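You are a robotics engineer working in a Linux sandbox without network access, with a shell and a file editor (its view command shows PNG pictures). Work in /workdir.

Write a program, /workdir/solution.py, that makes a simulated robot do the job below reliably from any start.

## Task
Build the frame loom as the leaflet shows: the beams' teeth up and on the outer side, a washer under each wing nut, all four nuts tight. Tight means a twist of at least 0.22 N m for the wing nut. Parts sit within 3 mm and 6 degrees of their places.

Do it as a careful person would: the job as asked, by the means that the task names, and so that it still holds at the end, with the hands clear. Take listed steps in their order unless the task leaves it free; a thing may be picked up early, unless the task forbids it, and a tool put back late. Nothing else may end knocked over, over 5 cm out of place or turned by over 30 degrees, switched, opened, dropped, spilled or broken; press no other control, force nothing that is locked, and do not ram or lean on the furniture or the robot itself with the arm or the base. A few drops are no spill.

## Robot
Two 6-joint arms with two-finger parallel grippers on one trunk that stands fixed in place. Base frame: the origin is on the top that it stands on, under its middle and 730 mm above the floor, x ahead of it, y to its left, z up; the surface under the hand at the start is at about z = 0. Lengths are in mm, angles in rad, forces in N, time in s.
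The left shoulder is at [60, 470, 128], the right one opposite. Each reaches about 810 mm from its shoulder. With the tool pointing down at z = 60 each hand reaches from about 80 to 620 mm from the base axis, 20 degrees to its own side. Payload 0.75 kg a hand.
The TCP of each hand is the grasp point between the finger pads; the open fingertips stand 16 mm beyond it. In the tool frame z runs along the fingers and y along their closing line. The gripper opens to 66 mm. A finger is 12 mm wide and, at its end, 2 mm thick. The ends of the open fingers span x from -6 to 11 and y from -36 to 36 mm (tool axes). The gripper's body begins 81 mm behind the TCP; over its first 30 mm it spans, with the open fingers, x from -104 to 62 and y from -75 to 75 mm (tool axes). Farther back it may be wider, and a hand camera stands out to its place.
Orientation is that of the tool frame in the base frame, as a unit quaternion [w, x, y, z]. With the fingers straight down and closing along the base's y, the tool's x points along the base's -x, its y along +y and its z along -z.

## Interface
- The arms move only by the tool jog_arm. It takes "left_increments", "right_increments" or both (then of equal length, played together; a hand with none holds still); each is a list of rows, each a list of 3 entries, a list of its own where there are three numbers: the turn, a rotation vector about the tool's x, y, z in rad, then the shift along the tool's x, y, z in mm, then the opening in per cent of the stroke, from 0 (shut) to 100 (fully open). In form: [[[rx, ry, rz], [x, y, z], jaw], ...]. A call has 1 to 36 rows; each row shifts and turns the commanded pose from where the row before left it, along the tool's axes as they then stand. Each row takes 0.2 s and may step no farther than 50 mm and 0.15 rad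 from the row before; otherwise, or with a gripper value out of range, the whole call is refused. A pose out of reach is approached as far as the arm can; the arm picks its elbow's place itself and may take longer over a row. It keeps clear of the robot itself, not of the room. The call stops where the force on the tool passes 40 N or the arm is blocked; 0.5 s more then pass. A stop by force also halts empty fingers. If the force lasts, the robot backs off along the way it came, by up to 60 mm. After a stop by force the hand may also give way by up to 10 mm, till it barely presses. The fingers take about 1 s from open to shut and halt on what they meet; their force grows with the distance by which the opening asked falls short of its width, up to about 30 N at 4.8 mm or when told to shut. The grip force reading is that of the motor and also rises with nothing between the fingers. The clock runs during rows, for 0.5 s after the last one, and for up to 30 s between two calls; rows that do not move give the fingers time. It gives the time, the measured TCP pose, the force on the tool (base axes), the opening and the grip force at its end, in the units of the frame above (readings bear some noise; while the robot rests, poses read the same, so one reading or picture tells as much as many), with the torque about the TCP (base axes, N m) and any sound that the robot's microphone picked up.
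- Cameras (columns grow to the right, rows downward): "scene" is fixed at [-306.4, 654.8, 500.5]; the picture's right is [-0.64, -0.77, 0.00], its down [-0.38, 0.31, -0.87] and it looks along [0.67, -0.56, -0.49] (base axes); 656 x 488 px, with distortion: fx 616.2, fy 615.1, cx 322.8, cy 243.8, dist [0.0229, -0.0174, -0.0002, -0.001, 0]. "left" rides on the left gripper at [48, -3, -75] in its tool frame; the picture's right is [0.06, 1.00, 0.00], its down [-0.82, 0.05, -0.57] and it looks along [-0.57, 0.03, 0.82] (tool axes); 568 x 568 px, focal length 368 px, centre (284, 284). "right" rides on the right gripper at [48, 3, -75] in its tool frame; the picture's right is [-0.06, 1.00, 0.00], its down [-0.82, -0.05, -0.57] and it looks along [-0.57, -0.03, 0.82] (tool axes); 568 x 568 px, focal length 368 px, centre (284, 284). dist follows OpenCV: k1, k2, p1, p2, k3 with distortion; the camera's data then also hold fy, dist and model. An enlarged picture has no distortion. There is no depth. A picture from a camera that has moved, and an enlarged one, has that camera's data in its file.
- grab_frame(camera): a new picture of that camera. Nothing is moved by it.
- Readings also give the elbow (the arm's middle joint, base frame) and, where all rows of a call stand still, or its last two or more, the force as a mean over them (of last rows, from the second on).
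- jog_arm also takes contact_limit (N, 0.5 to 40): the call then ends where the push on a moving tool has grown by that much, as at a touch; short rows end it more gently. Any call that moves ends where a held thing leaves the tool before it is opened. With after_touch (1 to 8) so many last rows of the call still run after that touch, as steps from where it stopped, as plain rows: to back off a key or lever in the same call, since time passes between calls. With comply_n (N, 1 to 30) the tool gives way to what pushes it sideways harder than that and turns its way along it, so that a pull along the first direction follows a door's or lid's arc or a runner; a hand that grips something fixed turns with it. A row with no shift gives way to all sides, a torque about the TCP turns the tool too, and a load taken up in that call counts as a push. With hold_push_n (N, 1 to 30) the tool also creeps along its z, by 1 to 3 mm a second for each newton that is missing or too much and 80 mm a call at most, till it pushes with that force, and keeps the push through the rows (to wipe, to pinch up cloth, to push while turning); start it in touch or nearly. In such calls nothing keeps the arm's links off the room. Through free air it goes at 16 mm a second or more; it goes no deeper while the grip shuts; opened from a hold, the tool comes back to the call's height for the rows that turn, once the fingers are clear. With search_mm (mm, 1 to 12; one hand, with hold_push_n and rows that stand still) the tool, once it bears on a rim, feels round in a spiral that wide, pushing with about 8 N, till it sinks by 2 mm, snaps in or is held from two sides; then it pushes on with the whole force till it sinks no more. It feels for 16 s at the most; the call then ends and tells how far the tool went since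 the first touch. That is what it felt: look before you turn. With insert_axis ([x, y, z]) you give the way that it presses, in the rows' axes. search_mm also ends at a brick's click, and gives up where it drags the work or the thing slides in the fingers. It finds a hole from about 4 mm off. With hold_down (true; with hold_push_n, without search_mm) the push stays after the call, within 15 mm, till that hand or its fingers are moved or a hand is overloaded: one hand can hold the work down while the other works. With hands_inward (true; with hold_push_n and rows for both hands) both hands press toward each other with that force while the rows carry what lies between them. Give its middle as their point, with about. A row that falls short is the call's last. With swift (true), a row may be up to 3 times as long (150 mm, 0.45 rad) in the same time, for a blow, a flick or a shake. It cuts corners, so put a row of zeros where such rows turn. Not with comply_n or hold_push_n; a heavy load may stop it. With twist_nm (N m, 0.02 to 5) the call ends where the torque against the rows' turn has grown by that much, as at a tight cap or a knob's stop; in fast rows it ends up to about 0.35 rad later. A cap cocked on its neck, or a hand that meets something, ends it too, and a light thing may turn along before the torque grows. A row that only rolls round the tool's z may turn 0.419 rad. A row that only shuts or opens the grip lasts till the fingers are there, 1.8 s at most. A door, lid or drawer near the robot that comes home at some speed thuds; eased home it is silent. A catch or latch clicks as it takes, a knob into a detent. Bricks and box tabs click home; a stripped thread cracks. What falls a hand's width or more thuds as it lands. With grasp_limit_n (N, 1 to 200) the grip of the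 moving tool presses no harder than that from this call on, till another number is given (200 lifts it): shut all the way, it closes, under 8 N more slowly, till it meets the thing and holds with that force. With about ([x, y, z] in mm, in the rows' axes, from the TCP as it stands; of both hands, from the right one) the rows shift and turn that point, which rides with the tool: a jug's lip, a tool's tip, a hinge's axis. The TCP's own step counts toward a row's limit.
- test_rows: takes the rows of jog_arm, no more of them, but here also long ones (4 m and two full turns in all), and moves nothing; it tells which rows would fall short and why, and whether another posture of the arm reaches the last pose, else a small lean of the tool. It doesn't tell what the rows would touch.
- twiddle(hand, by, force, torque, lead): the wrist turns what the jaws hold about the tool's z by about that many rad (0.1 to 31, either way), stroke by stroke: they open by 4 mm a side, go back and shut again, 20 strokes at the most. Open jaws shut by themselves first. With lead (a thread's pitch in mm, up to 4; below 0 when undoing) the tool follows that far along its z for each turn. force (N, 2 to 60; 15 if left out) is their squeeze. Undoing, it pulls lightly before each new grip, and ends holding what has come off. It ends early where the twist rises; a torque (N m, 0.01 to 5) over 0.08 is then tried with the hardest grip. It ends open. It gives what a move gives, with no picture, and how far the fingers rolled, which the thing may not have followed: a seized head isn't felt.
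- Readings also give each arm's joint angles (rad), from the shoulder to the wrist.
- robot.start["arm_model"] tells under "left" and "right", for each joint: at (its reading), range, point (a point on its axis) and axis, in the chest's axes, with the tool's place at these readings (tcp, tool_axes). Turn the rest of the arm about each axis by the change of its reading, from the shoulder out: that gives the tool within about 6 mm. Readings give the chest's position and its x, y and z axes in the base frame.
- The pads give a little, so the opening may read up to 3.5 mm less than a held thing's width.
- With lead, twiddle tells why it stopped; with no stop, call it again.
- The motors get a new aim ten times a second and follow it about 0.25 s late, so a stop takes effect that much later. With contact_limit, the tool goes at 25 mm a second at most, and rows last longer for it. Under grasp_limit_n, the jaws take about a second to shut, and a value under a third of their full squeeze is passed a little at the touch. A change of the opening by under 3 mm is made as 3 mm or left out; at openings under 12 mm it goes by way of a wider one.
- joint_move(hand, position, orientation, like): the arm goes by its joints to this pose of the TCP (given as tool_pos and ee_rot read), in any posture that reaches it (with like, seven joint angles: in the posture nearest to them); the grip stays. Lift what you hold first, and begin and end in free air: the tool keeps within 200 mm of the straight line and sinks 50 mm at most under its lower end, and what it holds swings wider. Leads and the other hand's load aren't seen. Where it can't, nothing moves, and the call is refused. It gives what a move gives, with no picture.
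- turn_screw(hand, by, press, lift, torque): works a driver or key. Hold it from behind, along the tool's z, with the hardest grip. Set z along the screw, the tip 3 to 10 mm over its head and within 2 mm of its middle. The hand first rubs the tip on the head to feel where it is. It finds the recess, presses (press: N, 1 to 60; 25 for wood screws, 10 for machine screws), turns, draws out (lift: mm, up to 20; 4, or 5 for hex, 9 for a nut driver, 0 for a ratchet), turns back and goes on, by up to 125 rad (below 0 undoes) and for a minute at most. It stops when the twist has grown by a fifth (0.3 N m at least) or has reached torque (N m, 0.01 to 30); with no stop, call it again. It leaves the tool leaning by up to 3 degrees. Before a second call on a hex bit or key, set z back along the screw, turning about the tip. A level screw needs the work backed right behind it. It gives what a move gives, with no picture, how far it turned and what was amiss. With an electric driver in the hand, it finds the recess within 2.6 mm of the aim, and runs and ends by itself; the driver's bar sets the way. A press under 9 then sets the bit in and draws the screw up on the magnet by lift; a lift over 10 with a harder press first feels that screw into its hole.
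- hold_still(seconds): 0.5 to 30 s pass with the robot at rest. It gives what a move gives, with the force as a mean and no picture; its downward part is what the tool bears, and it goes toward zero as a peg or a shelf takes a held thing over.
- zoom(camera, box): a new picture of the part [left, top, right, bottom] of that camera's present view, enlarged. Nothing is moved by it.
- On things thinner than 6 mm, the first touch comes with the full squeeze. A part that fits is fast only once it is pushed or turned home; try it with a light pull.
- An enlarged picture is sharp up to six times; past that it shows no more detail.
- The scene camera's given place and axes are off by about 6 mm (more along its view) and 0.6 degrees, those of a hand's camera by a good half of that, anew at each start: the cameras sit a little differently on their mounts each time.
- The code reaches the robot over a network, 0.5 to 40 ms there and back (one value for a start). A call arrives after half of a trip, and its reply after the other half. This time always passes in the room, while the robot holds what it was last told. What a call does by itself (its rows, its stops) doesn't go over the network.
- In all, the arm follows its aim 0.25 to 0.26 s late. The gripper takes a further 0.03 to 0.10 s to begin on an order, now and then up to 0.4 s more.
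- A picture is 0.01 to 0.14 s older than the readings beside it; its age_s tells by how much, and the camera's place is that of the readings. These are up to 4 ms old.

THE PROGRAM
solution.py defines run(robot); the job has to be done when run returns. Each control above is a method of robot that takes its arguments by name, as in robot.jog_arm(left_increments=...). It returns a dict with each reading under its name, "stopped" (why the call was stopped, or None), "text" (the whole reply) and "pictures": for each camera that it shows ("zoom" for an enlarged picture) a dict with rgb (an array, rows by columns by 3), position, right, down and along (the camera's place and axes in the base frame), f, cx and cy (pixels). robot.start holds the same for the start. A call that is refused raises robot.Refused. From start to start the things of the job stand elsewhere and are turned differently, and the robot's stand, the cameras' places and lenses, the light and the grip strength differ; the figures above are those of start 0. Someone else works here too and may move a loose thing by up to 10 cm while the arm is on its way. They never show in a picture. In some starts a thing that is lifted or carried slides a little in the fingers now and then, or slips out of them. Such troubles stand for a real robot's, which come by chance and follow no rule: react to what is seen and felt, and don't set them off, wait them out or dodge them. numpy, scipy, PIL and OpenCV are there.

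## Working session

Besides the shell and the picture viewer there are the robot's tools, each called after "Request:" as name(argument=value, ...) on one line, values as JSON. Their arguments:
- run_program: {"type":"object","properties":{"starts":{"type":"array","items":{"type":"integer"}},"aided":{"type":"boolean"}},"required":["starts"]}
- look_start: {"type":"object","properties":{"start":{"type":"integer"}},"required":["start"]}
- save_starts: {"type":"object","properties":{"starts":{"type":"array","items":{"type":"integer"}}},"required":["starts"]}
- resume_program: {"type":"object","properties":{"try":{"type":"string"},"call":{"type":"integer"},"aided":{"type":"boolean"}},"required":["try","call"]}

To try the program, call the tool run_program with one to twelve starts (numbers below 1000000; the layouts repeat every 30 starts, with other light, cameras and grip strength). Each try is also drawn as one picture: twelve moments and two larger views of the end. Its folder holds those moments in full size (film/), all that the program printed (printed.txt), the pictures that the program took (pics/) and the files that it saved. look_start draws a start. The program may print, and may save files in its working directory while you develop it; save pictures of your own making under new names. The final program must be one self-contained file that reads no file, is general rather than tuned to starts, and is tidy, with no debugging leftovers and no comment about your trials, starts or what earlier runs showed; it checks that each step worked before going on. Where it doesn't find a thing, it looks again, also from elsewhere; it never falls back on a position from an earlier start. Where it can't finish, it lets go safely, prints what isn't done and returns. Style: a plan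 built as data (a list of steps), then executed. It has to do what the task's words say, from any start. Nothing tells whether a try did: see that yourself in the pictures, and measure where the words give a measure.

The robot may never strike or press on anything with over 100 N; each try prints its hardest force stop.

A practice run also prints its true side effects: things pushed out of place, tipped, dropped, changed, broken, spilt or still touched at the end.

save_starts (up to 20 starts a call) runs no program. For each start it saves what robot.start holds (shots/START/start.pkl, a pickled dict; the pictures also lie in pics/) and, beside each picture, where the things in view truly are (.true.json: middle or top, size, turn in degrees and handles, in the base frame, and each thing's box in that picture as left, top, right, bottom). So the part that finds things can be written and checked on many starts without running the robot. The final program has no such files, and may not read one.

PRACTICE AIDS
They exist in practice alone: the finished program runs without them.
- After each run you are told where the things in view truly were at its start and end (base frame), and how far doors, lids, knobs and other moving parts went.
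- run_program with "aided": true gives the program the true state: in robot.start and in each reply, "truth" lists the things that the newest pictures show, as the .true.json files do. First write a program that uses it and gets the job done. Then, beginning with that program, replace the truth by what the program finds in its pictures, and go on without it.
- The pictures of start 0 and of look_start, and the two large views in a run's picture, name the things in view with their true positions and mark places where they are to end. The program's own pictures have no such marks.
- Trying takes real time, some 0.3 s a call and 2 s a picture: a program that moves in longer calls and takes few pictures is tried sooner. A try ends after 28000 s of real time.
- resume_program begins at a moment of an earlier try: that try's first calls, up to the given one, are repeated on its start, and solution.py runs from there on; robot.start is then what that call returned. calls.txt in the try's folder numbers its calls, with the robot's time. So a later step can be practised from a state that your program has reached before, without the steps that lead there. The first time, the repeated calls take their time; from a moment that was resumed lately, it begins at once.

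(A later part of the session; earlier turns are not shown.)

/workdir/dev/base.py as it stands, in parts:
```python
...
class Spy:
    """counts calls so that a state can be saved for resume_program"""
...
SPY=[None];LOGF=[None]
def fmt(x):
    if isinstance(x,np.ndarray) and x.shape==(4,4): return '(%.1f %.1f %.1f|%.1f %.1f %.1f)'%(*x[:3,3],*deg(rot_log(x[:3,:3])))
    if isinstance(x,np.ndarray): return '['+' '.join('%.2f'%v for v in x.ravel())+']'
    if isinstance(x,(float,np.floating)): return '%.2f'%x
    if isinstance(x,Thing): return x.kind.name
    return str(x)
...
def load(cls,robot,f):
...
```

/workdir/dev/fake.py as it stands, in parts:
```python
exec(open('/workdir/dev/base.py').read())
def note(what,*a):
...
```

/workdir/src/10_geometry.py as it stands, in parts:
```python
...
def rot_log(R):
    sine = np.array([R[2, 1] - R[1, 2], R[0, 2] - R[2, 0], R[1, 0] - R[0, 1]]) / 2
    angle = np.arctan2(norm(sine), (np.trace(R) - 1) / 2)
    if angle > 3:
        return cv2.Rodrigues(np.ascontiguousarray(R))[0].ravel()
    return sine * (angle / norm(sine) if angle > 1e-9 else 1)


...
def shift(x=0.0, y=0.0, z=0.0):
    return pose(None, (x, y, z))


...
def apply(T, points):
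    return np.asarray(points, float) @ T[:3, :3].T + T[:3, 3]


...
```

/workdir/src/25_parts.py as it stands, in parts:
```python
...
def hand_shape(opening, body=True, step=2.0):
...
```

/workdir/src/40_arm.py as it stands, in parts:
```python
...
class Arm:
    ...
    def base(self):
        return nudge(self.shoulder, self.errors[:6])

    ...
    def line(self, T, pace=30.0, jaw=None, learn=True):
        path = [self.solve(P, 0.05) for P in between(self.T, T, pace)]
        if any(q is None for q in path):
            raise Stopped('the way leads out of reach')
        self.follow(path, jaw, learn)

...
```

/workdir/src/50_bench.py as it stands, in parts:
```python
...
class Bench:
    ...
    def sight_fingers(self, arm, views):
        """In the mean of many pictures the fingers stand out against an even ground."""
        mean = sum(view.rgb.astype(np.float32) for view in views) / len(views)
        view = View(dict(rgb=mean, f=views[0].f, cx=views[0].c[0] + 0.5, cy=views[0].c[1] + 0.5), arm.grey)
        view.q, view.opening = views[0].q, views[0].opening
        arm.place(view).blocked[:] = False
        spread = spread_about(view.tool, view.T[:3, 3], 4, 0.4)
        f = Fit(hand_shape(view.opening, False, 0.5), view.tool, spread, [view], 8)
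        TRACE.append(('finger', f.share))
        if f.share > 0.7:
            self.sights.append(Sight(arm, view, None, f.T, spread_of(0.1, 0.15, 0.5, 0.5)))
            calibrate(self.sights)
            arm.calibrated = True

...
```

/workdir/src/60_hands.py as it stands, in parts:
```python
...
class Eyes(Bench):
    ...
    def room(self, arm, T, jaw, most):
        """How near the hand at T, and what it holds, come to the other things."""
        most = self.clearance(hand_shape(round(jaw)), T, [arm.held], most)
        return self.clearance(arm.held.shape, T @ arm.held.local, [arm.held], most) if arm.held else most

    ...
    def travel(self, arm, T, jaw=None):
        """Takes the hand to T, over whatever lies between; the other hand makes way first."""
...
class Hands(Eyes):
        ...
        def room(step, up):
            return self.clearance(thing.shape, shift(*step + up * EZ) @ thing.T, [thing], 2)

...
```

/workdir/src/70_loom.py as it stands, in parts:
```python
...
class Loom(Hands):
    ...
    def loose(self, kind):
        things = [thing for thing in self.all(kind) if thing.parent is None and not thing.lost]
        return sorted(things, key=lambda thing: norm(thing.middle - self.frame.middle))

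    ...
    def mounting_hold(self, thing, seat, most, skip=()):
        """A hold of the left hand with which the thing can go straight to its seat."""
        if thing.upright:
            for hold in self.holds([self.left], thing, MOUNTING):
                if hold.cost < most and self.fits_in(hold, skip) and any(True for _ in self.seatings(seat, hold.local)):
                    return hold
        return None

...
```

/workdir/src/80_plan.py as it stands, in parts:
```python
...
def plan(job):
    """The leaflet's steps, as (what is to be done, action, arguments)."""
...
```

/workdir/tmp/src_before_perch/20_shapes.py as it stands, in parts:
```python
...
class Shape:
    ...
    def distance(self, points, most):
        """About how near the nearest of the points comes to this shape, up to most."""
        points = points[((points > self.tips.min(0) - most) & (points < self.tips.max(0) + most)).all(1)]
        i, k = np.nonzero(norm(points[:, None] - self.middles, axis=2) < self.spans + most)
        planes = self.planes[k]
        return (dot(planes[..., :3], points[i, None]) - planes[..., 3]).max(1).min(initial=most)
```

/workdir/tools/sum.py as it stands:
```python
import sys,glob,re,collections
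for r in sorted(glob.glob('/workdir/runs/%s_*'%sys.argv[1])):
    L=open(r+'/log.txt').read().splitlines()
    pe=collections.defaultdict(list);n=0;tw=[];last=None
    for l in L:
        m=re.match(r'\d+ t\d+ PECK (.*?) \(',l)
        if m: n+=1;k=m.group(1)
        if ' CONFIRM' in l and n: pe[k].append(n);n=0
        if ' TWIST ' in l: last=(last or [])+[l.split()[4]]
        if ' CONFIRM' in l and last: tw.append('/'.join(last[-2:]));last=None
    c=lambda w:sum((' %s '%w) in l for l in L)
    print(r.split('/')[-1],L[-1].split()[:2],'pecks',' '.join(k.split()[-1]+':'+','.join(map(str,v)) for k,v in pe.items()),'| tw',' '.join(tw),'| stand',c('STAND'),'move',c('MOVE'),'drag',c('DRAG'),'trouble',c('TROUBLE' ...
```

Request:
run_program(starts=[2,4,5,7,9,17,18,23,25,26])

```text
start 2: the program ran to its end; ended at 1545 s after 1153 calls; force stops 0; side effects: none; picture: runs/024_start2/film.png
truly, at the start (base frame, mm): loom frame middle [388.0, 82.0, 23.0], turned -94.0 degrees; warp beam middle [391.0, 291.0, 12.0], turned -82.0 degrees; warp beam middle [415.0, 367.0, 12.0], turned -87.0 degrees; washer middle [344.0, -128.0, 17.0], turned 90.0 degrees; washer middle [388.0, -128.0, 17.0], turned 90.0 degrees; washer middle [432.0, -128.0, 17.0], turned 90.0 degrees; washer middle [476.0, -128.0, 17.0], turned 90.0 degrees; heddle block middle [201.0, -178.0, 20.0], turned -124.0 degrees; heddle block middle [239.0, 174.0, 20.0], turned -73.0 degrees; heddle bar middle [470.0, 463.0, 12.0], turned -113.0 degrees; lease stick middle [107.0, 163.0, 5.0], turned -126.0 degrees; wing nut middle [279.0, -261.0, 7.0], turned -147.0 degrees; wing nut middle [197.0, -107.0, 7.0], turned 58.0 degrees; wing nut middle [168.0, -55.0, 7.0], turned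 -119.0 degrees; wing nut middle [468.0, -255.0, 7.0], turned 28.0 degrees; parts board middle [410.0, -160.0, 8.0], turned -90.0 degrees
truly, at the end (base frame, mm): loom frame middle [310.0, 177.0, 23.0], turned -96.0 degrees; warp beam middle [324.0, 306.0, 31.0], turned 84.0 degrees; warp beam middle [296.0, 48.0, 31.0], turned -96.0 degrees; washer middle [380.0, 39.0, 37.0], turned 20.0 degrees; heddle block middle [392.0, 143.0, 40.0], turned -97.0 degrees; heddle block middle [223.0, 162.0, 40.0], turned -96.0 degrees; heddle bar middle [307.0, 152.0, 52.0], turned -97.0 degrees; lease stick middle [317.0, 237.0, 25.0], turned 83.0 degrees; wing nut middle [211.0, 57.0, 47.0], turned -152.0 degrees; wing nut middle [409.0, 297.0, 46.0], turned 139.0 degrees; wing nut middle [240.0, 316.0, 47.0], turned -35.0 degrees; wing nut middle [380.0, 38.0, 47.0], turned 28.0 degrees; kit box left lid wing middle [259.0, -546.0, 2.0], turned to 0.0 degrees (shut 90.0, open 0.0); kit box lid flap middle [370.0, -458.0, 2.0], turned to 0.0 degrees (shut 90.0, open 0.0); kit box lid middle [370.0, -549.0, 2.0], turned to 0.0 degrees (shut 90.0, open 0.0); kit box left back ear middle [249.0, -646.0, 2.0], turned to 0.0 degrees (shut 90.0, open 0.0)
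truly, parts that move: kit box left lid wing turns from 90 (shut) to 0 (open) degrees: 0 at the start, 0 to 0 on the way, 0 at the end; kit box lid flap turns from 90 (shut) to 0 (open) degrees: 0 at the start, 0 to 0 on the way, 0 at the end; kit box lid turns from 90 (shut) to 0 (open) degrees: 0 at the start, 0 to 0 on the way, 0 at the end; kit box left back ear turns from 90 (shut) to 0 (open) degrees: 0 at the start, 0 to 0 on the way, 0 at the end
wing nut 2: the wing nut does not lie as it seemed to
wing nut 3: the wing nut does not lie as it seemed to
wing nut 4: the wing nut does not lie as it seemed to

start 4: the program ran to its end; ended at 1670 s after 1215 calls; force stops 0; side effects: none; picture: runs/024_start4/film.png
truly, at the start (base frame, mm): loom frame middle [367.0, 141.0, 23.0], turned -89.0 degrees; warp beam middle [242.0, 344.0, 12.0], turned -89.0 degrees; warp beam middle [348.0, 420.0, 12.0], turned -84.0 degrees; washer middle [310.0, -109.0, 17.0], turned 85.0 degrees; washer middle [354.0, -113.0, 17.0], turned 85.0 degrees; washer middle [398.0, -116.0, 17.0], turned 85.0 degrees; washer middle [442.0, -120.0, 17.0], turned 85.0 degrees; heddle block middle [81.0, -110.0, 20.0], turned -106.0 degrees; heddle block middle [180.0, -82.0, 20.0], turned -72.0 degrees; heddle bar middle [304.0, 499.0, 12.0], turned -95.0 degrees; lease stick middle [133.0, 82.0, 5.0], turned -82.0 degrees; wing nut middle [232.0, -56.0, 7.0], turned 87.0 degrees; wing nut middle [211.0, 4.0, 7.0], turned -149.0 degrees; wing nut middle [373.0, -197.0, 15.0], turned -171.0 degrees; wing nut middle [250.0, -203.0, 7.0], turned -67.0 degrees; parts board middle [373.0, -146.0, 8.0], turned -95.0 degrees
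truly, at the end (base frame, mm): loom frame middle [312.0, 178.0, 23.0], turned -103.0 degrees; warp beam middle [340.0, 305.0, 31.0], turned 77.0 degrees; warp beam middle [284.0, 51.0, 31.0], turned -103.0 degrees; washer middle [257.0, 323.0, 37.0], turned 16.0 degrees; washer middle [423.0, 286.0, 37.0], turned -43.0 degrees; washer middle [201.0, 70.0, 37.0], turned 141.0 degrees; washer middle [367.0, 33.0, 37.0], turned -48.0 degrees; heddle block middle [389.0, 135.0, 40.0], turned -103.0 degrees; heddle block middle [223.0, 172.0, 40.0], turned -103.0 degrees; heddle bar middle [307.0, 154.0, 52.0], turned -103.0 degrees; lease stick middle [325.0, 236.0, 25.0], turned 78.0 degrees; wing nut middle [367.0, 33.0, 47.0], turned -131.0 degrees; wing nut middle [257.0, 323.0, 47.0], turned -41.0 degrees; wing nut middle [423.0, 287.0, 46.0], turned -103.0 degrees; wing nut middle [201.0, 70.0, 47.0], turned -159.0 degrees; kit box left lid wing middle [209.0, -496.0, 2.0], turned to 0.0 degrees (shut 90.0, open 0.0)
truly, parts that move: kit box lid flap turns from 90 (shut) to 0 (open) degrees: 0 at the start, 0 to 0 on the way, 0 at the end; kit box left lid wing turns from 90 (shut) to 0 (open) degrees: 0 at the start, 0 to 0 on the way, 0 at the end
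frame within reach: the lease stick is not where it was
wing nut 2: the wing nut does not lie as it seemed to
wing nut 4: the fingers missed the wing nut
wing nut 4: the wing nut does not lie as it seemed to
wing nut 4: the fingers missed the wing nut on its bolt
wing nut 4: the fingers missed the wing nut on its bolt
wing nut 4: the fingers missed the wing nut on its bolt

start 5: the program ran to its end; ended at 1620 s after 1216 calls; force stops 0; side effects: none; picture: runs/024_start5/film.png
truly, at the start (base frame, mm): loom frame middle [379.0, 117.0, 23.0], turned 85.0 degrees; warp beam middle [391.0, 346.0, 12.0], turned 100.0 degrees; warp beam middle [223.0, 201.0, 12.0], turned -174.0 degrees; washer middle [322.0, -119.0, 17.0], turned 75.0 degrees; washer middle [364.0, -131.0, 17.0], turned 75.0 degrees; washer middle [407.0, -142.0, 17.0], turned 75.0 degrees; washer middle [449.0, -153.0, 17.0], turned 75.0 degrees; heddle block middle [208.0, -67.0, 20.0], turned 163.0 degrees; heddle block middle [618.0, -169.0, 20.0], turned -81.0 degrees; heddle bar middle [394.0, 474.0, 12.0], turned 124.0 degrees; lease stick middle [121.0, 195.0, 5.0], turned 1.0 degrees; wing nut middle [228.0, -202.0, 7.0], turned -28.0 degrees; wing nut middle [149.0, 9.0, 7.0], turned -41.0 degrees; wing nut middle [141.0, -80.0, 7.0], turned 132.0 degrees; wing nut middle [501.0, -248.0, 7.0], turned 36.0 degrees; parts board middle [377.0, -167.0, 8.0], turned -105.0 degrees
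truly, at the end (base frame, mm): loom frame middle [330.0, 184.0, 23.0], turned 82.0 degrees; warp beam middle [313.0, 55.0, 31.0], turned -98.0 degrees; warp beam middle [348.0, 312.0, 31.0], turned 82.0 degrees; washer middle [396.0, 43.0, 37.0], turned -99.0 degrees; washer middle [228.0, 68.0, 37.0], turned 138.0 degrees; washer middle [265.0, 324.0, 37.0], turned 19.0 degrees; heddle block middle [418.0, 197.0, 40.0], turned 82.0 degrees; heddle block middle [250.0, 221.0, 40.0], turned -98.0 degrees; heddle bar middle [336.0, 209.0, 52.0], turned 82.0 degrees; lease stick middle [322.0, 124.0, 25.0], turned 82.0 degrees; wing nut middle [228.0, 67.0, 46.0], turned 20.0 degrees; wing nut middle [433.0, 300.0, 47.0], turned 54.0 degrees; wing nut middle [396.0, 43.0, 47.0], turned -153.0 degrees; wing nut middle [265.0, 324.0, 47.0], turned -37.0 degrees; kit box left lid wing middle [260.0, -546.0, 2.0], turned to 0.0 degrees (shut 90.0, open 0.0); kit box lid flap middle [370.0, -458.0, 2.0], turned to 0.0 degrees (shut 90.0, open 0.0)
truly, parts that move: kit box lid flap turns from 90 (shut) to 0 (open) degrees: 0 at the start, 0 to 0 on the way, 0 at the end; kit box left lid wing turns from 90 (shut) to 0 (open) degrees: 0 at the start, 0 to 0 on the way, 0 at the end
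wing nut 4: the wing nut does not lie as it seemed to

start 7: the program ran to its end; ended at 1624 s after 1161 calls; force stops 0; side effects: none; picture: runs/024_start7/film.png
truly, at the start (base frame, mm): loom frame middle [381.0, 114.0, 23.0], turned -92.0 degrees; warp beam middle [472.0, 301.0, 12.0], turned -90.0 degrees; warp beam middle [372.0, 356.0, 12.0], turned -89.0 degrees; washer middle [344.0, -128.0, 17.0], turned 90.0 degrees; washer middle [388.0, -128.0, 17.0], turned 90.0 degrees; washer middle [432.0, -128.0, 17.0], turned 90.0 degrees; washer middle [476.0, -128.0, 17.0], turned 90.0 degrees; heddle block middle [218.0, 11.0, 20.0], turned -46.0 degrees; heddle block middle [140.0, -75.0, 20.0], turned -27.0 degrees; heddle bar middle [372.0, 424.0, 12.0], turned -84.0 degrees; lease stick middle [162.0, 278.0, 5.0], turned -164.0 degrees; wing nut middle [236.0, -138.0, 7.0], turned -19.0 degrees; wing nut middle [321.0, -81.0, 7.0], turned 171.0 degrees; wing nut middle [303.0, -137.0, 7.0], turned -86.0 degrees; wing nut middle [441.0, -244.0, 7.0], turned -25.0 degrees; parts board middle [410.0, -160.0, 8.0], turned -90.0 degrees
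truly, at the end (base frame, mm): loom frame middle [320.0, 193.0, 23.0], turned -95.0 degrees; warp beam middle [331.0, 323.0, 31.0], turned 85.0 degrees; warp beam middle [309.0, 64.0, 31.0], turned -95.0 degrees; washer middle [225.0, 71.0, 37.0], turned 144.0 degrees; washer middle [394.0, 57.0, 37.0], turned 176.0 degrees; heddle block middle [233.0, 175.0, 40.0], turned -95.0 degrees; heddle block middle [402.0, 161.0, 40.0], turned -95.0 degrees; heddle bar middle [318.0, 168.0, 52.0], turned -95.0 degrees; lease stick middle [325.0, 253.0, 25.0], turned -95.0 degrees; wing nut middle [393.0, 57.0, 47.0], turned -123.0 degrees; wing nut middle [246.0, 330.0, 47.0], turned 149.0 degrees; wing nut middle [415.0, 316.0, 46.0], turned -125.0 degrees; wing nut middle [224.0, 71.0, 46.0], turned -158.0 degrees; kit box left lid wing middle [260.0, -546.0, 2.0], turned to 0.0 degrees (shut 90.0, open 0.0); kit box lid flap middle [370.0, -458.0, 2.0], turned to 0.0 degrees (shut 90.0, open 0.0); kit box lid middle [370.0, -549.0, 2.0], turned to 0.0 degrees (shut 90.0, open 0.0)
truly, parts that move: kit box lid flap turns from 90 (shut) to 0 (open) degrees: 0 at the start, 0 to 0 on the way, 0 at the end; kit box left lid wing turns from 90 (shut) to 0 (open) degrees: 0 at the start, 0 to 0 on the way, 0 at the end; kit box lid turns from 90 (shut) to 0 (open) degrees: 0 at the start, 0 to 0 on the way, 0 at the end
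wing nut 3: stopped in row 5 (right hand): the held thing left the tool; the commanded pose is now the measured one
wing nut 3: the wing nut is not where it was

start 9: the program ran to its end; ended at 581 s after 392 calls; force stops 5, the hardest at 56 N; side effects: none; picture: runs/024_start9/film.png
truly, at the start (base frame, mm): loom frame middle [404.0, 103.0, 23.0], turned -93.0 degrees; warp beam middle [379.0, 294.0, 12.0], turned -92.0 degrees; warp beam middle [407.0, 374.0, 12.0], turned -88.0 degrees; washer middle [296.0, -119.0, 17.0], turned 87.0 degrees; washer middle [340.0, -121.0, 17.0], turned 87.0 degrees; washer middle [384.0, -123.0, 17.0], turned 87.0 degrees; washer middle [428.0, -126.0, 17.0], turned 87.0 degrees; heddle block middle [166.0, 201.0, 20.0], turned 33.0 degrees; heddle block middle [193.0, 37.0, 20.0], turned -93.0 degrees; heddle bar middle [392.0, 486.0, 12.0], turned -96.0 degrees; lease stick middle [243.0, 198.0, 5.0], turned 2.0 degrees; wing nut middle [264.0, 93.0, 6.0], turned 9.0 degrees; wing nut middle [194.0, -88.0, 7.0], turned -17.0 degrees; wing nut middle [532.0, -190.0, 7.0], turned -7.0 degrees; parts board middle [361.0, -154.0, 8.0], turned -93.0 degrees; leaflet middle [632.0, 87.0, 133.0], turned -91.0 degrees
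truly, at the end (base frame, mm): loom frame middle [383.0, 258.0, 23.0], turned -93.0 degrees; warp beam middle [391.0, 387.0, 32.0], turned 86.0 degrees; warp beam middle [221.0, 351.0, 12.0], turned -33.0 degrees; washer middle [296.0, -119.0, 17.0], turned 87.0 degrees; washer middle [340.0, -121.0, 17.0], turned 87.0 degrees; washer middle [384.0, -123.0, 17.0], turned 87.0 degrees; washer middle [428.0, -126.0, 17.0], turned 87.0 degrees; heddle block middle [166.0, 201.0, 20.0], turned 33.0 degrees; heddle block middle [193.0, 37.0, 20.0], turned -93.0 degrees; heddle bar middle [392.0, 486.0, 12.0], turned -96.0 degrees; lease stick middle [242.0, 200.0, 5.0], turned 2.0 degrees; wing nut middle [191.0, 111.0, 7.0], turned -21.0 degrees; wing nut middle [392.0, -197.0, 15.0], turned -69.0 degrees; wing nut middle [194.0, -88.0, 7.0], turned -17.0 degrees; wing nut middle [532.0, -190.0, 7.0], turned -7.0 degrees; kit box left lid wing middle [259.0, -546.0, 2.0], turned to 0.0 degrees (shut 90.0, open 0.0)
truly, parts that move: kit box left lid wing turns from 90 (shut) to 0 (open) degrees: 0 at the start, 0 to 0 on the way, 0 at the end; kit box lid turns from 90 (shut) to 0 (open) degrees: 0 at the start, 0 to 0 on the way, 0 at the end; kit box lid flap turns from 90 (shut) to 0 (open) degrees: 0 at the start, 0 to 0 on the way, 0 at the end
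second warp beam: the fingers missed the warp beam
second warp beam: the fingers missed the warp beam
second warp beam: the way leads out of reach
second warp beam: stopped in row 9 (left hand): the force on the tool passed its limit at 56 N (the readings are from after the stop); the commanded pose is now the measured one
second warp beam: stopped in row 3 (left hand): the force on the tool passed its limit at 48 N (the readings are from after the stop); the commanded pose is now the measured one
second warp beam: stopped in row 3 (left hand): the force on the tool passed its limit at 40 N (the readings are from after the stop); the commanded pose is now the measured one
second warp beam: stopped in row 2 (left hand): the arm was blocked (hand on the robot's body); the commanded pose is now the measured one
second warp beam: stopped in row 1 (left hand): the arm was blocked (hand on the robot's body); the commanded pose is now the measured one
second warp beam: stopped in row 17 (left hand): the force on the tool passed its limit at 50 N (the readings are from after the stop); the commanded pose is now the measured one
second warp beam: the warp beam is not where it was
second warp beam: the warp beam is not where it was
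second warp beam: stopped in row 7 (left hand): the force on the tool passed its limit at 56 N (the readings are from after the stop); the commanded pose is now the measured one
FAILED second warp beam

start 17: the program ran to its end; ended at 1114 s after 719 calls; force stops 0; side effects: none; picture: runs/024_start17/film.png
truly, at the start (base frame, mm): loom frame middle [393.0, 123.0, 23.0], turned -92.0 degrees; warp beam middle [390.0, 309.0, 12.0], turned -90.0 degrees; warp beam middle [395.0, 361.0, 12.0], turned -88.0 degrees; washer middle [272.0, -139.0, 17.0], turned 115.0 degrees; washer middle [312.0, -121.0, 17.0], turned 115.0 degrees; washer middle [352.0, -102.0, 17.0], turned 115.0 degrees; washer middle [392.0, -84.0, 17.0], turned 115.0 degrees; heddle block middle [176.0, -38.0, 20.0], turned -152.0 degrees; heddle block middle [218.0, 98.0, 20.0], turned 60.0 degrees; heddle bar middle [353.0, 460.0, 12.0], turned 69.0 degrees; lease stick middle [195.0, 296.0, 5.0], turned -138.0 degrees; wing nut middle [152.0, 48.0, 7.0], turned 118.0 degrees; wing nut middle [543.0, -195.0, 7.0], turned 107.0 degrees; wing nut middle [185.0, -236.0, 7.0], turned 168.0 degrees; wing nut middle [429.0, -272.0, 7.0], turned 30.0 degrees; parts board middle [345.0, -140.0, 8.0], turned -65.0 degrees
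truly, at the end (base frame, mm): loom frame middle [271.0, 146.0, 23.0], turned -67.0 degrees; warp beam middle [222.0, 266.0, 32.0], turned 113.0 degrees; warp beam middle [322.0, 26.0, 32.0], turned -67.0 degrees; washer middle [118.0, 92.0, 25.0], turned 66.0 degrees; washer middle [142.0, 233.0, 37.0], turned 54.0 degrees; washer middle [299.0, 298.0, 37.0], turned -3.0 degrees; washer middle [244.0, -7.0, 37.0], turned 144.0 degrees; heddle block middle [176.0, -38.0, 20.0], turned -152.0 degrees; heddle block middle [115.0, 92.0, 20.0], turned 90.0 degrees; heddle bar middle [353.0, 460.0, 12.0], turned 69.0 degrees; lease stick middle [203.0, 380.0, 5.0], turned 133.0 degrees; wing nut middle [152.0, 48.0, 7.0], turned 118.0 degrees; wing nut middle [543.0, -195.0, 7.0], turned 107.0 degrees; wing nut middle [185.0, -236.0, 7.0], turned 168.0 degrees; wing nut middle [429.0, -272.0, 7.0], turned 30.0 degrees; kit box left lid wing middle [260.0, -546.0, 2.0], turned to 0.0 degrees (shut 90.0, open 0.0)
truly, parts that move: kit box left lid wing turns from 90 (shut) to 0 (open) degrees: 0 at the start, 0 to 0 on the way, 0 at the end; kit box lid flap turns from 90 (shut) to 0 (open) degrees: 0 at the start, 0 to 0 on the way, 0 at the end
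washer 1: the washer is not where it was
washer 4: the washer is not where it was
washer 4: the washer is not where it was
washer 4: the washer is not where it was
washer 4: the washer is not where it was
washer 4: the washer is not where it was
washer 4: the washer is not where it was
washer 4: the washer is not where it was
washer 4: the washer is not where it was
washer 4: the washer is not where it was
washer 4: the washer is not where it was
washer 4: the washer is not where it was
washer 4: the washer is not where it was
FAILED washer 4

start 18: the program ran to its end; ended at 407 s after 281 calls; force stops 0; side effects: none; picture: runs/024_start18/film.png
truly, at the start (base frame, mm): loom frame middle [397.0, 94.0, 23.0], turned -98.0 degrees; warp beam middle [343.0, 337.0, 12.0], turned -97.0 degrees; warp beam middle [490.0, 397.0, 12.0], turned 179.0 degrees; washer middle [277.0, -125.0, 17.0], turned 84.0 degrees; washer middle [321.0, -130.0, 17.0], turned 84.0 degrees; washer middle [365.0, -135.0, 17.0], turned 84.0 degrees; washer middle [409.0, -139.0, 17.0], turned 84.0 degrees; heddle block middle [163.0, -26.0, 20.0], turned -22.0 degrees; heddle block middle [228.0, 25.0, 20.0], turned -176.0 degrees; heddle bar middle [313.0, 472.0, 12.0], turned 75.0 degrees; lease stick middle [205.0, 189.0, 5.0], turned -4.0 degrees; wing nut middle [571.0, -198.0, 7.0], turned -62.0 degrees; wing nut middle [197.0, 93.0, 16.0], turned -140.0 degrees; wing nut middle [447.0, -288.0, 7.0], turned -35.0 degrees; wing nut middle [529.0, -274.0, 7.0], turned -30.0 degrees; parts board middle [339.0, -164.0, 8.0], turned -96.0 degrees
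truly, at the end (base frame, mm): loom frame middle [349.0, 255.0, 31.0], turned -87.0 degrees; warp beam middle [343.0, 384.0, 40.0], turned 93.0 degrees; warp beam middle [206.0, 344.0, 12.0], turned 147.0 degrees; washer middle [277.0, -125.0, 17.0], turned 84.0 degrees; washer middle [321.0, -130.0, 17.0], turned 84.0 degrees; washer middle [365.0, -135.0, 17.0], turned 84.0 degrees; washer middle [409.0, -139.0, 17.0], turned 84.0 degrees; heddle block middle [163.0, -26.0, 20.0], turned -22.0 degrees; heddle block middle [228.0, 25.0, 20.0], turned -176.0 degrees; heddle bar middle [313.0, 472.0, 12.0], turned 75.0 degrees; lease stick middle [205.0, 189.0, 5.0], turned -4.0 degrees; wing nut middle [571.0, -198.0, 7.0], turned -62.0 degrees; wing nut middle [197.0, 93.0, 16.0], turned -140.0 degrees; wing nut middle [447.0, -288.0, 7.0], turned -35.0 degrees; wing nut middle [529.0, -274.0, 7.0], turned -30.0 degrees; kit box left lid wing middle [259.0, -546.0, 2.0], turned to 0.0 degrees (shut 90.0, open 0.0)
truly, parts that move: kit box lid flap turns from 90 (shut) to 0 (open) degrees: 0 at the start, 0 to 0 on the way, 0 at the end; kit box left lid wing turns from 90 (shut) to 0 (open) degrees: 0 at the start, 0 to 0 on the way, 0 at the end
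frame within reach: the frame is not where it was
frame within reach: the frame is not where it was
frame within reach: the frame is not where it was
frame within reach: the frame is not where it was
frame within reach: the frame is not where it was
frame within reach: the frame is not where it was
frame within reach: the frame is not where it was
frame within reach: the frame is not where it was
frame within reach: the frame is not where it was
frame within reach: the frame is not where it was
frame within reach: the frame is not where it was
frame within reach: the frame is not where it was
FAILED frame within reach

start 23: the program ran to its end; ended at 1518 s after 1114 calls; force stops 0; side effects: none; picture: runs/024_start23/film.png
truly, at the start (base frame, mm): loom frame middle [354.0, 160.0, 23.0], turned -97.0 degrees; warp beam middle [348.0, 359.0, 12.0], turned -90.0 degrees; warp beam middle [493.0, 514.0, 12.0], turned 85.0 degrees; washer middle [285.0, -62.0, 17.0], turned 89.0 degrees; washer middle [329.0, -62.0, 17.0], turned 89.0 degrees; washer middle [373.0, -63.0, 17.0], turned 89.0 degrees; washer middle [417.0, -64.0, 17.0], turned 89.0 degrees; heddle block middle [189.0, -138.0, 20.0], turned 24.0 degrees; heddle block middle [246.0, -196.0, 20.0], turned -16.0 degrees; heddle bar middle [340.0, 439.0, 12.0], turned -102.0 degrees; lease stick middle [123.0, 254.0, 5.0], turned 141.0 degrees; wing nut middle [115.0, 97.0, 7.0], turned 180.0 degrees; wing nut middle [171.0, -39.0, 7.0], turned -60.0 degrees; wing nut middle [366.0, -173.0, 7.0], turned 78.0 degrees; wing nut middle [467.0, -105.0, 7.0], turned 59.0 degrees; parts board middle [351.0, -95.0, 8.0], turned -91.0 degrees
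truly, at the end (base frame, mm): loom frame middle [313.0, 189.0, 23.0], turned -98.0 degrees; warp beam middle [330.0, 318.0, 31.0], turned 82.0 degrees; warp beam middle [296.0, 60.0, 31.0], turned -98.0 degrees; washer middle [247.0, 329.0, 37.0], turned 22.0 degrees; washer middle [212.0, 71.0, 37.0], turned 141.0 degrees; washer middle [380.0, 49.0, 37.0], turned 172.0 degrees; heddle block middle [226.0, 175.0, 40.0], turned -98.0 degrees; heddle block middle [394.0, 153.0, 40.0], turned 82.0 degrees; heddle bar middle [309.0, 163.0, 52.0], turned -98.0 degrees; lease stick middle [322.0, 248.0, 25.0], turned -98.0 degrees; wing nut middle [246.0, 329.0, 47.0], turned -36.0 degrees; wing nut middle [415.0, 306.0, 46.0], turned 51.0 degrees; wing nut middle [380.0, 49.0, 46.0], turned -161.0 degrees; wing nut middle [212.0, 71.0, 46.0], turned -157.0 degrees; kit box left lid wing middle [209.0, -496.0, 2.0], turned to 0.0 degrees (shut 90.0, open 0.0); kit box lid middle [320.0, -499.0, 2.0], turned to 0.0 degrees (shut 90.0, open 0.0)
truly, parts that move: kit box left lid wing turns from 90 (shut) to 0 (open) degrees: 0 at the start, 0 to 0 on the way, 0 at the end; kit box lid flap turns from 90 (shut) to 0 (open) degrees: 0 at the start, 0 to 0 on the way, 0 at the end; kit box lid turns from 90 (shut) to 0 (open) degrees: 0 at the start, 0 to 0 on the way, 0 at the end
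wing nut 4: the fingers missed the wing nut on its bolt

start 25: the program ran to its end; ended at 1819 s after 1399 calls; force stops 0; side effects: none; picture: runs/024_start25/film.png
truly, at the start (base frame, mm): loom frame middle [406.0, 71.0, 23.0], turned -90.0 degrees; warp beam middle [357.0, 291.0, 12.0], turned -91.0 degrees; warp beam middle [474.0, 362.0, 12.0], turned -95.0 degrees; washer middle [300.0, -141.0, 17.0], turned 89.0 degrees; washer middle [344.0, -141.0, 17.0], turned 89.0 degrees; washer middle [388.0, -142.0, 17.0], turned 89.0 degrees; washer middle [432.0, -142.0, 17.0], turned 89.0 degrees; heddle block middle [261.0, 118.0, 20.0], turned -64.0 degrees; heddle block middle [103.0, -120.0, 20.0], turned -68.0 degrees; heddle bar middle [347.0, 433.0, 12.0], turned -83.0 degrees; lease stick middle [166.0, 110.0, 5.0], turned 166.0 degrees; wing nut middle [282.0, -250.0, 7.0], turned 151.0 degrees; wing nut middle [522.0, -197.0, 7.0], turned 94.0 degrees; wing nut middle [237.0, 48.0, 7.0], turned -163.0 degrees; wing nut middle [397.0, -215.0, 15.0], turned 94.0 degrees; parts board middle [366.0, -173.0, 8.0], turned -91.0 degrees
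truly, at the end (base frame, mm): loom frame middle [311.0, 185.0, 23.0], turned -104.0 degrees; warp beam middle [342.0, 311.0, 31.0], turned 76.0 degrees; warp beam middle [281.0, 59.0, 31.0], turned -104.0 degrees; washer middle [198.0, 79.0, 37.0], turned 120.0 degrees; washer middle [424.0, 291.0, 37.0], turned 135.0 degrees; washer middle [362.0, 39.0, 37.0], turned -14.0 degrees; washer middle [259.0, 331.0, 37.0], turned -167.0 degrees; heddle block middle [222.0, 180.0, 40.0], turned -104.0 degrees; heddle block middle [388.0, 140.0, 40.0], turned -104.0 degrees; heddle bar middle [304.0, 161.0, 52.0], turned -104.0 degrees; lease stick middle [325.0, 243.0, 25.0], turned -104.0 degrees; wing nut middle [197.0, 79.0, 47.0], turned -162.0 degrees; wing nut middle [363.0, 39.0, 47.0], turned 48.0 degrees; wing nut middle [259.0, 331.0, 47.0], turned 169.0 degrees; wing nut middle [424.0, 291.0, 47.0], turned -101.0 degrees; kit box left lid wing middle [260.0, -546.0, 2.0], turned to 0.0 degrees (shut 90.0, open 0.0)
truly, parts that move: kit box left lid wing turns from 90 (shut) to 0 (open) degrees: 0 at the start, 0 to 0 on the way, 0 at the end; kit box lid flap turns from 90 (shut) to 0 (open) degrees: 0 at the start, 0 to 0 on the way, 0 at the end
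first warp beam: the warp beam is not where it was
washer 3: the washer does not go on
washer 4: the washer is not where it was
wing nut 2: the fingers missed the wing nut

start 26: the program ran to its end; ended at 1724 s after 1254 calls; force stops 0; side effects: none; picture: runs/024_start26/film.png
truly, at the start (base frame, mm): loom frame middle [401.0, 131.0, 23.0], turned -87.0 degrees; warp beam middle [352.0, 366.0, 12.0], turned 86.0 degrees; warp beam middle [408.0, 424.0, 12.0], turned -88.0 degrees; washer middle [339.0, -78.0, 17.0], turned 88.0 degrees; washer middle [383.0, -80.0, 17.0], turned 88.0 degrees; washer middle [427.0, -82.0, 17.0], turned 88.0 degrees; washer middle [471.0, -84.0, 17.0], turned 88.0 degrees; heddle block middle [211.0, -124.0, 20.0], turned 132.0 degrees; heddle block middle [131.0, 65.0, 20.0], turned -13.0 degrees; heddle bar middle [442.0, 538.0, 12.0], turned 89.0 degrees; lease stick middle [183.0, 331.0, 5.0], turned 157.0 degrees; wing nut middle [215.0, 157.0, 7.0], turned 138.0 degrees; wing nut middle [441.0, -141.0, 15.0], turned 171.0 degrees; wing nut middle [444.0, -212.0, 7.0], turned 166.0 degrees; wing nut middle [245.0, -49.0, 7.0], turned 21.0 degrees; parts board middle [404.0, -113.0, 8.0], turned -92.0 degrees
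truly, at the end (base frame, mm): loom frame middle [357.0, 226.0, 23.0], turned -89.0 degrees; warp beam middle [354.0, 356.0, 31.0], turned 91.0 degrees; warp beam middle [360.0, 96.0, 31.0], turned -89.0 degrees; washer middle [269.0, 354.0, 37.0], turned 31.0 degrees; washer middle [439.0, 357.0, 37.0], turned -29.0 degrees; washer middle [275.0, 94.0, 37.0], turned 153.0 degrees; washer middle [444.0, 98.0, 37.0], turned -83.0 degrees; heddle block middle [442.0, 202.0, 40.0], turned -89.0 degrees; heddle block middle [272.0, 198.0, 40.0], turned 91.0 degrees; heddle bar middle [358.0, 200.0, 52.0], turned 91.0 degrees; lease stick middle [355.0, 286.0, 25.0], turned -89.0 degrees; wing nut middle [445.0, 98.0, 47.0], turned -9.0 degrees; wing nut middle [439.0, 357.0, 46.0], turned 64.0 degrees; wing nut middle [275.0, 94.0, 46.0], turned -149.0 degrees; wing nut middle [269.0, 354.0, 47.0], turned 144.0 degrees; kit box left lid wing middle [259.0, -496.0, 2.0], turned to 0.0 degrees (shut 90.0, open 0.0)
truly, parts that move: kit box lid flap turns from 90 (shut) to 0 (open) degrees: 0 at the start, 0 to 0 on the way, 0 at the end; kit box left lid wing turns from 90 (shut) to 0 (open) degrees: 0 at the start, 0 to 0 on the way, 0 at the end
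wing nut 1: the wing nut does not lie as it seemed to
wing nut 1: stopped in row 4 (left hand): the held thing left the tool; the commanded pose is now the measured one
wing nut 2: the wing nut is not where it was
wing nut 4: the wing nut does not lie as it seemed to
wing nut 4: the wing nut does not lie as it seemed to
wing nut 4: stopped in row 2 (left hand): the held thing left the tool; the commanded pose is now the measured one
heddle bar: stopped in row 4 (left hand): the held thing left the tool; the commanded pose is now the measured one
```

```bash
cd /workdir; python3 tools/sum.py 024; grep -v "creep" runs/024_start9/log.txt | awk '/STEP frame within/,0' | cut -c1-190 | head -100
```

```text
024_start17 ['718', 't1106'] pecks beam:1,1 washer:1,1,1 | tw  | stand 0 move 2 drag 0 trouble 13
024_start18 ['280', 't405'] pecks beam:1 | tw  | stand 0 move 1 drag 0 trouble 12
024_start2 ['1152', 't1542'] pecks beam:1,1 washer:1,1,1,2 nut:1,1,1,2 stick:1 block:1,1 bar:1 | tw 0.33/0.38 0.36/0.41 0.29/0.33 0.31/0.34 | stand 6 move 5 drag 0 trouble 3
024_start23 ['1113', 't1515'] pecks beam:1,1 washer:1,1,1,1 nut:1,1,2,1 stick:1 block:1,2 bar:1 | tw 0.32/0.40 0.35/0.44 0.32/0.37 0.31/0.41 | stand 4 move 2 drag 0 trouble 1
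024_start25 ['1398', 't1817'] pecks beam:1,1 washer:1,2,14,1 nut:1,1,1,1 stick:1 block:3,1 bar:1 | tw 0.34/0.32 0.30/0.34 0.34/0.41 0.32/0.36 | stand 5 move 6 drag 0 trouble 4
024_start26 ['1253', 't1722'] pecks beam:1,1 washer:1,1,1,3 nut:1,1,1,2 stick:1 block:2,1 bar:1 | tw 0.31/0.34 0.33/0.33 0.31/0.39 0.31/0.35 | stand 7 move 4 drag 2 trouble 7
024_start4 ['1214', 't1667'] pecks beam:1,4 washer:1,1,1,3 nut:1,1,1,1 stick:1 block:1,1 bar:1 | tw 0.30/0.36 0.31/0.34 0.29/0.38 0.31/0.35 | stand 6 move 5 drag 0 trouble 7
024_start5 ['1215', 't1617'] pecks beam:1,1 washer:1,2,2,1 nut:1,1,2,1 stick:1 block:3,1 bar:1 | tw 0.34/0.38 0.35/0.33 0.32/0.37 0.33/0.33 | stand 4 move 5 drag 0 trouble 1
024_start7 ['1160', 't1621'] pecks beam:1,1 washer:1,1,1,1 nut:1,1,1,1 stick:2 block:1,1 bar:1 | tw 0.31/0.37 0.32/0.39 0.29/0.41 0.29/0.38 | stand 6 move 2 drag 0 trouble 2
024_start9 ['391', 't578'] pecks beam:2 | tw  | stand 0 move 2 drag 0 trouble 12
127 t189 STEP frame within reach
127 t189 FRAME (409.4 105.4 -0.1|0.0 -0.1 -93.1) -> (389.4 265.4 0.0|0.0 0.0 -93.1) warp beam wing nut
127 t189 MOVE warp beam left [411.34 375.80 11.58] -> (198.0 378.0 0.0|0.0 -0.0 -28.1)
127 t189 travel left (414.5 375.9 64.6|3.0 -180.0 -0.3) room 14.00 1
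131 t199 fit warp beam share 0.86 377 [0.05 0.40 -0.53 -0.06 0.44 0.17]
136 t206 grip error (1.0 1.1 0.6|0.6 0.4 -0.1)
137 t206 opening 28.90 30
137 t206 travel left (199.3 380.5 41.0|92.5 -154.2 0.2) room 14.00 1
142 t211 fit warp beam share 0.91 335 [-0.35 -0.72 0.14 -0.04 0.03 -0.00]
142 t211 in hand (3.5 -0.0 18.9|-127.2 127.2 -0.2)
148 t218 FRAME (409.4 105.4 -0.1|0.0 -0.1 -93.1) -> (389.4 265.4 0.0|0.0 0.0 -93.1) wing nut
148 t218 MOVE wing nut left [269.15 94.30 5.58] -> (201.2 122.4 7.0|88.9 -16.1 -16.1)
148 t218 travel left (270.1 88.7 60.9|116.9 136.9 0.0) room 14.00 1
151 t225 fit wing nut share 0.85 229 [0.62 0.57 -0.39 -3.13 1.44 -0.32]
156 t230 grip error (0.6 -0.2 -0.0|-0.1 -0.2 -0.4)
157 t231 opening 33.70 35
157 t231 travel left (198.4 115.1 41.0|130.1 89.9 -36.1) room 14.00 2
162 t236 fit wing nut share 0.95 261 [0.35 0.75 0.29 -0.64 0.94 -0.74]
162 t236 in hand (13.5 0.0 5.6|-45.7 -47.3 80.5)
168 t243 FRAME (409.4 105.4 -0.1|0.0 -0.1 -93.1) -> (389.4 265.4 0.0|0.0 0.0 -93.1)
168 t243 travel left (325.2 121.8 68.8|130.6 123.8 0.1) room 14.00 2
173 t247 fit frame share 0.98 363 [0.08 0.30 0.32 0.10 0.29 -0.11]
178 t253 grip error (-1.0 0.4 -0.2|-0.0 -0.2 -0.2)
179 t254 opening 27.50 28
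185 t262 fit frame share 0.97 329 [0.04 -0.33 -0.17 0.09 0.24 -0.16]
185 t262 SAVED 2 cpu 14 rss 193
185 t262 STEP second warp beam
185 t262 travel left (196.5 375.2 64.5|154.3 92.6 0.0) room 14.00 1
188 t264 fit warp beam share 0.87 370 [0.44 0.01 0.70 0.18 0.04 0.06]
193 t269 grip error (-0.4 -1.7 -28.3|-0.3 -0.4 0.2)
194 t270 opening 0.00 30
196 t273 TROUBLE second warp beam the fingers missed the warp beam 
196 t273 travel left (199.9 380.8 65.2|92.7 -154.3 0.0) room 14.00 2
200 t279 fit warp beam share 0.95 442 [-0.09 -0.14 -0.10 -0.19 0.07 -0.04]
205 t296 grip error (-77.1 2.2 -146.0|0.9 1.3 -0.7)
206 t298 opening 0.00 30
208 t301 TROUBLE second warp beam the fingers missed the warp beam 
208 t301 travel left (196.9 375.1 65.1|154.3 92.6 0.0) room 14.00 1
211 t307 fit warp beam share 0.79 412 [0.05 0.00 0.08 0.13 -0.11 -0.03]
220 t330 grip error (183.2 50.9 -301.9|12.4 -13.3 -3.2)
221 t332 opening 0.00 30
222 t333 TROUBLE second warp beam the way leads out of reach 
222 t333 travel left (199.9 380.6 65.2|92.6 -154.4 0.0) room 14.00 1
223 t335 TROUBLE second warp beam stopped in row 9 (left hand): the force on the tool passed its limit at 56 N (the readings are from after the stop); the commanded pose is now the measured 
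224 t336 TROUBLE second warp beam stopped in row 3 (left hand): the force on the tool passed its limit at 48 N (the readings are from after the stop); the commanded pose is now the measured 
225 t337 TROUBLE second warp beam stopped in row 3 (left hand): the force on the tool passed its limit at 40 N (the readings are from after the stop); the commanded pose is now the measured 
228 t340 travel left (199.9 380.6 65.2|92.6 -154.4 0.0) room 14.00 4
229 t341 TROUBLE second warp beam stopped in row 2 (left hand): the arm was blocked (hand on the robot's body); the commanded pose is now the measured one 
232 t344 TROUBLE second warp beam stopped in row 1 (left hand): the arm was blocked (hand on the robot's body); the commanded pose is now the measured one 
235 t349 TROUBLE second warp beam stopped in row 17 (left hand): the force on the tool passed its limit at 50 N (the readings are from after the stop); the commanded pose is now the measured
238 t352 travel left (199.9 380.6 65.2|92.6 -154.4 0.0) room 14.00 4
243 t354 fit warp beam share 0.00 0 [0.00 0.00 0.00 0.00 0.00 0.00]
245 t355 TROUBLE second warp beam the warp beam is not where it was 
248 t359 travel left (135.5 409.1 260.7|-46.5 -153.8 -8.2) room 14.00 4
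252 t363 travel left (134.1 349.7 260.7|22.8 -158.5 4.0) room 14.00 1
255 t366 travel left (178.6 310.5 260.7|88.9 -136.0 15.7) room 14.00 1
259 t374 travel left (326.0 133.0 361.0|123.9 -98.1 33.2) room 14.00 1
262 t378 found warp beam [26.89 -24.44 -0.18 0.00 -0.00 -0.07]
262 t378 travel left (227.0 356.1 65.0|-86.9 157.6 -0.1) room 14.00 1
266 t385 fit warp beam share 0.00 0 [0.00 0.00 0.00 0.00 0.00 0.00]
268 t386 TROUBLE second warp beam the warp beam is not where it was 
271 t391 travel left (163.2 386.3 260.7|-48.6 -153.2 -8.6) room 14 1
275 t398 travel left (160.2 327.0 260.7|20.6 -158.8 3.6) room 14.00 1
278 t404 travel left (203.7 286.6 260.7|87.0 -137.1 15.3) room 14 1
281 t408 travel left (326.0 133.0 361.0|123.9 -98.1 33.2) room 14 1
283 t412 TROUBLE second warp beam stopped in row 7 (left hand): the force on the tool passed its limit at 56 N (the readings are from after the stop); the commanded pose is now the measured 
283 t412 travel left (163.2 386.3 260.7|-48.6 -153.2 -8.6) room 14 1
286 t418 travel left (160.2 327.0 260.7|20.6 -158.8 3.6) room 14.00 1
290 t425 travel left (203.7 286.6 260.7|87.0 -137.1 15.3) room 14.00 1
293 t433 travel left (326.0 133.0 361.0|123.9 -98.1 33.2) room 14.00 1
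296 t439 travel left (433.0 257.0 311.0|170.2 -7.0 53.7) room 14.00 1
300 t448 travel left (326.0 377.0 341.0|-172.2 -8.6 -46.1) room 14.00 1
303 t452 travel left (189.0 205.0 312.0|158.4 -56.2 35.1) room 14 1
307 t456 travel left (176.0 109.0 295.0|25.6 -163.2 3.4) room 14.00 1
312 t470 travel left (337.0 220.0 325.0|64.6 168.0 0.0) room 14.00 1
315 t476 travel left (260.0 470.0 230.0|0.0 -180.0 0.0) room 14 1
316 t479 travel right (326.0 -133.0 361.0|-123.9 -98.1 -33.2) room 14.00 1
319 t484 doubt wing nut 0.61 0.52 0.46
319 t484 doubt wing nut 0.75 0.46 0.52
319 t484 doubt wing nut 0.65 0.65 0.87
319 t484 travel left (260.0 470.0 230.0|0.0 -180.0 0.0) room 14 1
321 t486 travel right (433.0 -257.0 311.0|-170.2 -7.1 -53.7) room 14.00 1
325 t496 doubt wing nut 0.65 0.51 0.41
325 t496 doubt wing nut 0.74 0.42 0.47
325 t496 doubt wing nut 0.66 0.59 0.88
325 t496 travel left (260.0 470.0 230.0|0.0 -180.0 0.0) room 14 1
327 t497 travel right (326.0 -377.0 341.0|172.2 -8.6 46.2) room 14.00 1
330 t500 doubt wing nut 0.75 0.42 0.41
330 t500 travel left (260.0 470.0 230.0|0.0 -180.0 0.0) room 14 1
332 t507 travel right (189.0 -205.0 312.0|-158.4 -56.2 -35.1) room 14.00 1
335 t509 doubt wing nut 0.69 0.51 0.30
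335 t509 found wing nut [2.79 8.60 6.99 1.59 -0.19 -0.21]
335 t509 travel left (260.0 470.0 230.0|0.0 -180.0 0.0) room 14 1
338 t512 travel right (176.0 -109.0 295.0|-25.5 -163.2 -3.4) room 14.00 1
341 t520 doubt wing nut 0.77 0.59 0.69
341 t520 doubt wing nut 0.62 0.41 0.57
341 t520 doubt wing nut 0.67 0.60 0.75
341 t520 travel left (260.0 470.0 230.0|0.0 -180.0 0.0) room 14 1
343 t525 travel right (337.0 -220.0 325.0|64.6 -168.0 0.0) room 14.00 1
346 t529 doubt wing nut 0.82 0.60 0.69
```

```bash
cd /workdir; awk '$1>=185 && $1<=222' runs/024_start9/log.txt | cut -c1-230; sed -n 186,200p runs/024_start9/calls.txt | cut -c1-400
```

```text
185 t262 fit frame share 0.97 329 [0.04 -0.33 -0.17 0.09 0.24 -0.16]
185 t262 SAVED 2 cpu 14 rss 193
185 t262 STEP second warp beam
185 t262 travel left (196.5 375.2 64.5|154.3 92.6 0.0) room 14.00 1
188 t264 fit warp beam share 0.87 370 [0.44 0.01 0.70 0.18 0.04 0.06]
191 t267   creep [1.83 0.04 -23.14 0.51 0.27 0.21] -> [1.53 -0.07 -22.64 0.51 0.27 0.21] lag [0.80 12.11 5.53 0.61 -14.66 -0.34] [1.00 1.00 1.00 1.00 -1.00 -1.00]
192 t268   creep [1.53 -0.07 -26.64 0.51 0.27 0.21] -> [1.57 -0.20 -26.43 0.47 0.12 0.20] lag [0.70 17.39 8.20 0.86 -22.25 -0.74] [1.00 1.00 1.00 1.00 -1.00 -1.00]
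193 t269   creep [1.57 -0.20 -28.43 0.47 0.12 0.20] -> [1.67 -0.30 -28.33 0.47 0.12 0.20] lag [0.69 23.04 11.05 1.02 -30.39 -0.97] [1.00 1.00 1.00 1.00 -1.00 -1.00]
193 t269 grip error (-0.4 -1.7 -28.3|-0.3 -0.4 0.2)
194 t270 opening 0.00 30
196 t273 TROUBLE second warp beam the fingers missed the warp beam 
196 t273 travel left (199.9 380.8 65.2|92.7 -154.3 0.0) room 14.00 2
200 t279 fit warp beam share 0.95 442 [-0.09 -0.14 -0.10 -0.19 0.07 -0.04]
203 t285   creep [16.68 -11.70 -71.26 0.13 0.09 17.41] -> [14.46 -18.12 -69.08 0.28 -0.20 14.28] lag [-4.61 61.57 34.80 1.19 -91.71 -90.77] [-1.00 1.00 1.00 1.00 -1.00 -1.00]
204 t290   creep [14.46 -18.12 -73.08 0.28 -0.20 14.28] -> [-3.10 -51.72 -87.27 0.12 -0.82 0.27] lag [-23.18 74.13 46.07 1.34 -116.41 -109.47] [-1.00 1.00 1.00 1.00 -1.00 -1.00]
205 t296   creep [-3.10 -51.72 -89.27 0.12 -0.82 0.27] -> [-34.38 -68.66 -146.11 1.57 0.20 -0.71] lag [-52.16 81.16 71.51 2.24 -148.67 -137.65] [-1.00 1.00 1.00 -1.00 -1.00 -1.00]
205 t296 grip error (-77.1 2.2 -146.0|0.9 1.3 -0.7)
206 t298 opening 0.00 30
208 t301 TROUBLE second warp beam the fingers missed the warp beam 
208 t301 travel left (196.9 375.1 65.1|154.3 92.6 0.0) room 14.00 1
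211 t307 fit warp beam share 0.79 412 [0.05 0.00 0.08 0.13 -0.11 -0.03]
215 t319   creep [21.81 -83.94 -108.73 6.21 -10.17 1.58] -> [-24.23 -117.20 -182.32 10.62 -20.60 -1.94] lag [-63.09 33.64 102.71 14.57 -176.67 -152.28] [-1.00 1.00 1.00 -1.00 -1.00 -1.00]
217 t328   creep [-24.23 -117.20 -186.32 10.62 -20.60 -1.94] -> [-123.12 -136.47 -300.28 6.04 -17.53 -3.19] lag [-89.39 15.75 181.09 7.01 -228.28 -172.26] [-1.00 1.00 1.00 -1.00 -1.00 -1.00]
220 t330   creep [-123.12 -136.47 -302.28 6.04 -17.53 -3.19] -> [-126.23 -135.90 -302.01 5.87 -17.24 -3.19] lag [-110.17 -42.40 302.35 6.39 -311.15 -185.80] [-1.00 -1.00 1.00 -1.00 -1.00 -1.00]
220 t330 grip error (183.2 50.9 -301.9|12.4 -13.3 -3.2)
221 t332 opening 0.00 30
222 t333 TROUBLE second warp beam the way leads out of reach 
222 t333 travel left (199.9 380.6 65.2|92.6 -154.4 0.0) room 14.00 1
186 263.6 s jog_arm
187 264.3 s jog_arm
188 264.3 s zoom
189 265.6 s jog_arm
190 266.5 s jog_arm
191 267.2 s jog_arm
192 268.2 s jog_arm
193 268.9 s jog_arm
194 270.2 s jog_arm
195 271.6 s jog_arm
196 272.7 s jog_arm
197 277.7 s jog_arm
198 278.4 s jog_arm
199 279.1 s jog_arm
200 279.1 s zoom
```

```bash
cd /workdir; cat > solution.py <<'E'
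exec(open('/workdir/dev/base.py').read())
def run(robot):
    robot=SPY[0]=Spy(robot)
    job=load(Loom,robot,'/workdir/runs/024_start9/state_2.pkl')
    arm=job.left
    play=Arm.play
    def p2(s,rows,**o):
        play(s,rows,**o);t=robot.reply['text'];print(robot.n,t[:t.find('clock')][:600],deg(s.aim-s.q))
    Arm.play=p2
    th=job.loose(WARP_BEAM)[0]
    seat=plan(job)[2][2][0]
    hold=job.mounting_hold(th,seat,1.6)
    job.travel(arm,shift(z=HOVER)@hold.T,60)
    step=lambda A,B:(lambda s:[rot_log(s[:3,:3]).tolist(),s[:3,3].tolist(),90])(inv(A)@B)
    r=robot.test_rows(left_increments=[[[0,0,0],[0,0,10],90]]*5);print({k:v for k,v in r.items() if k!='pictures'})
    arm.line(shift(z=27)@hold.T)
    arm.line(shift(z=13)@hold.T,15)
    print({k:v for k,v in robot.reply.items() if k!='pictures'})
    print(fmt(arm.T),arm.q,job.room(arm,arm.T,44,60),job.all(STAND)[0].shape.distance(apply(arm.T,hand_shape(44).skin),80))
    arm.play([[[0,0,0],[0,0,-20],90]]);print(fmt(arm.T))
E
```

```text
(no output)
```

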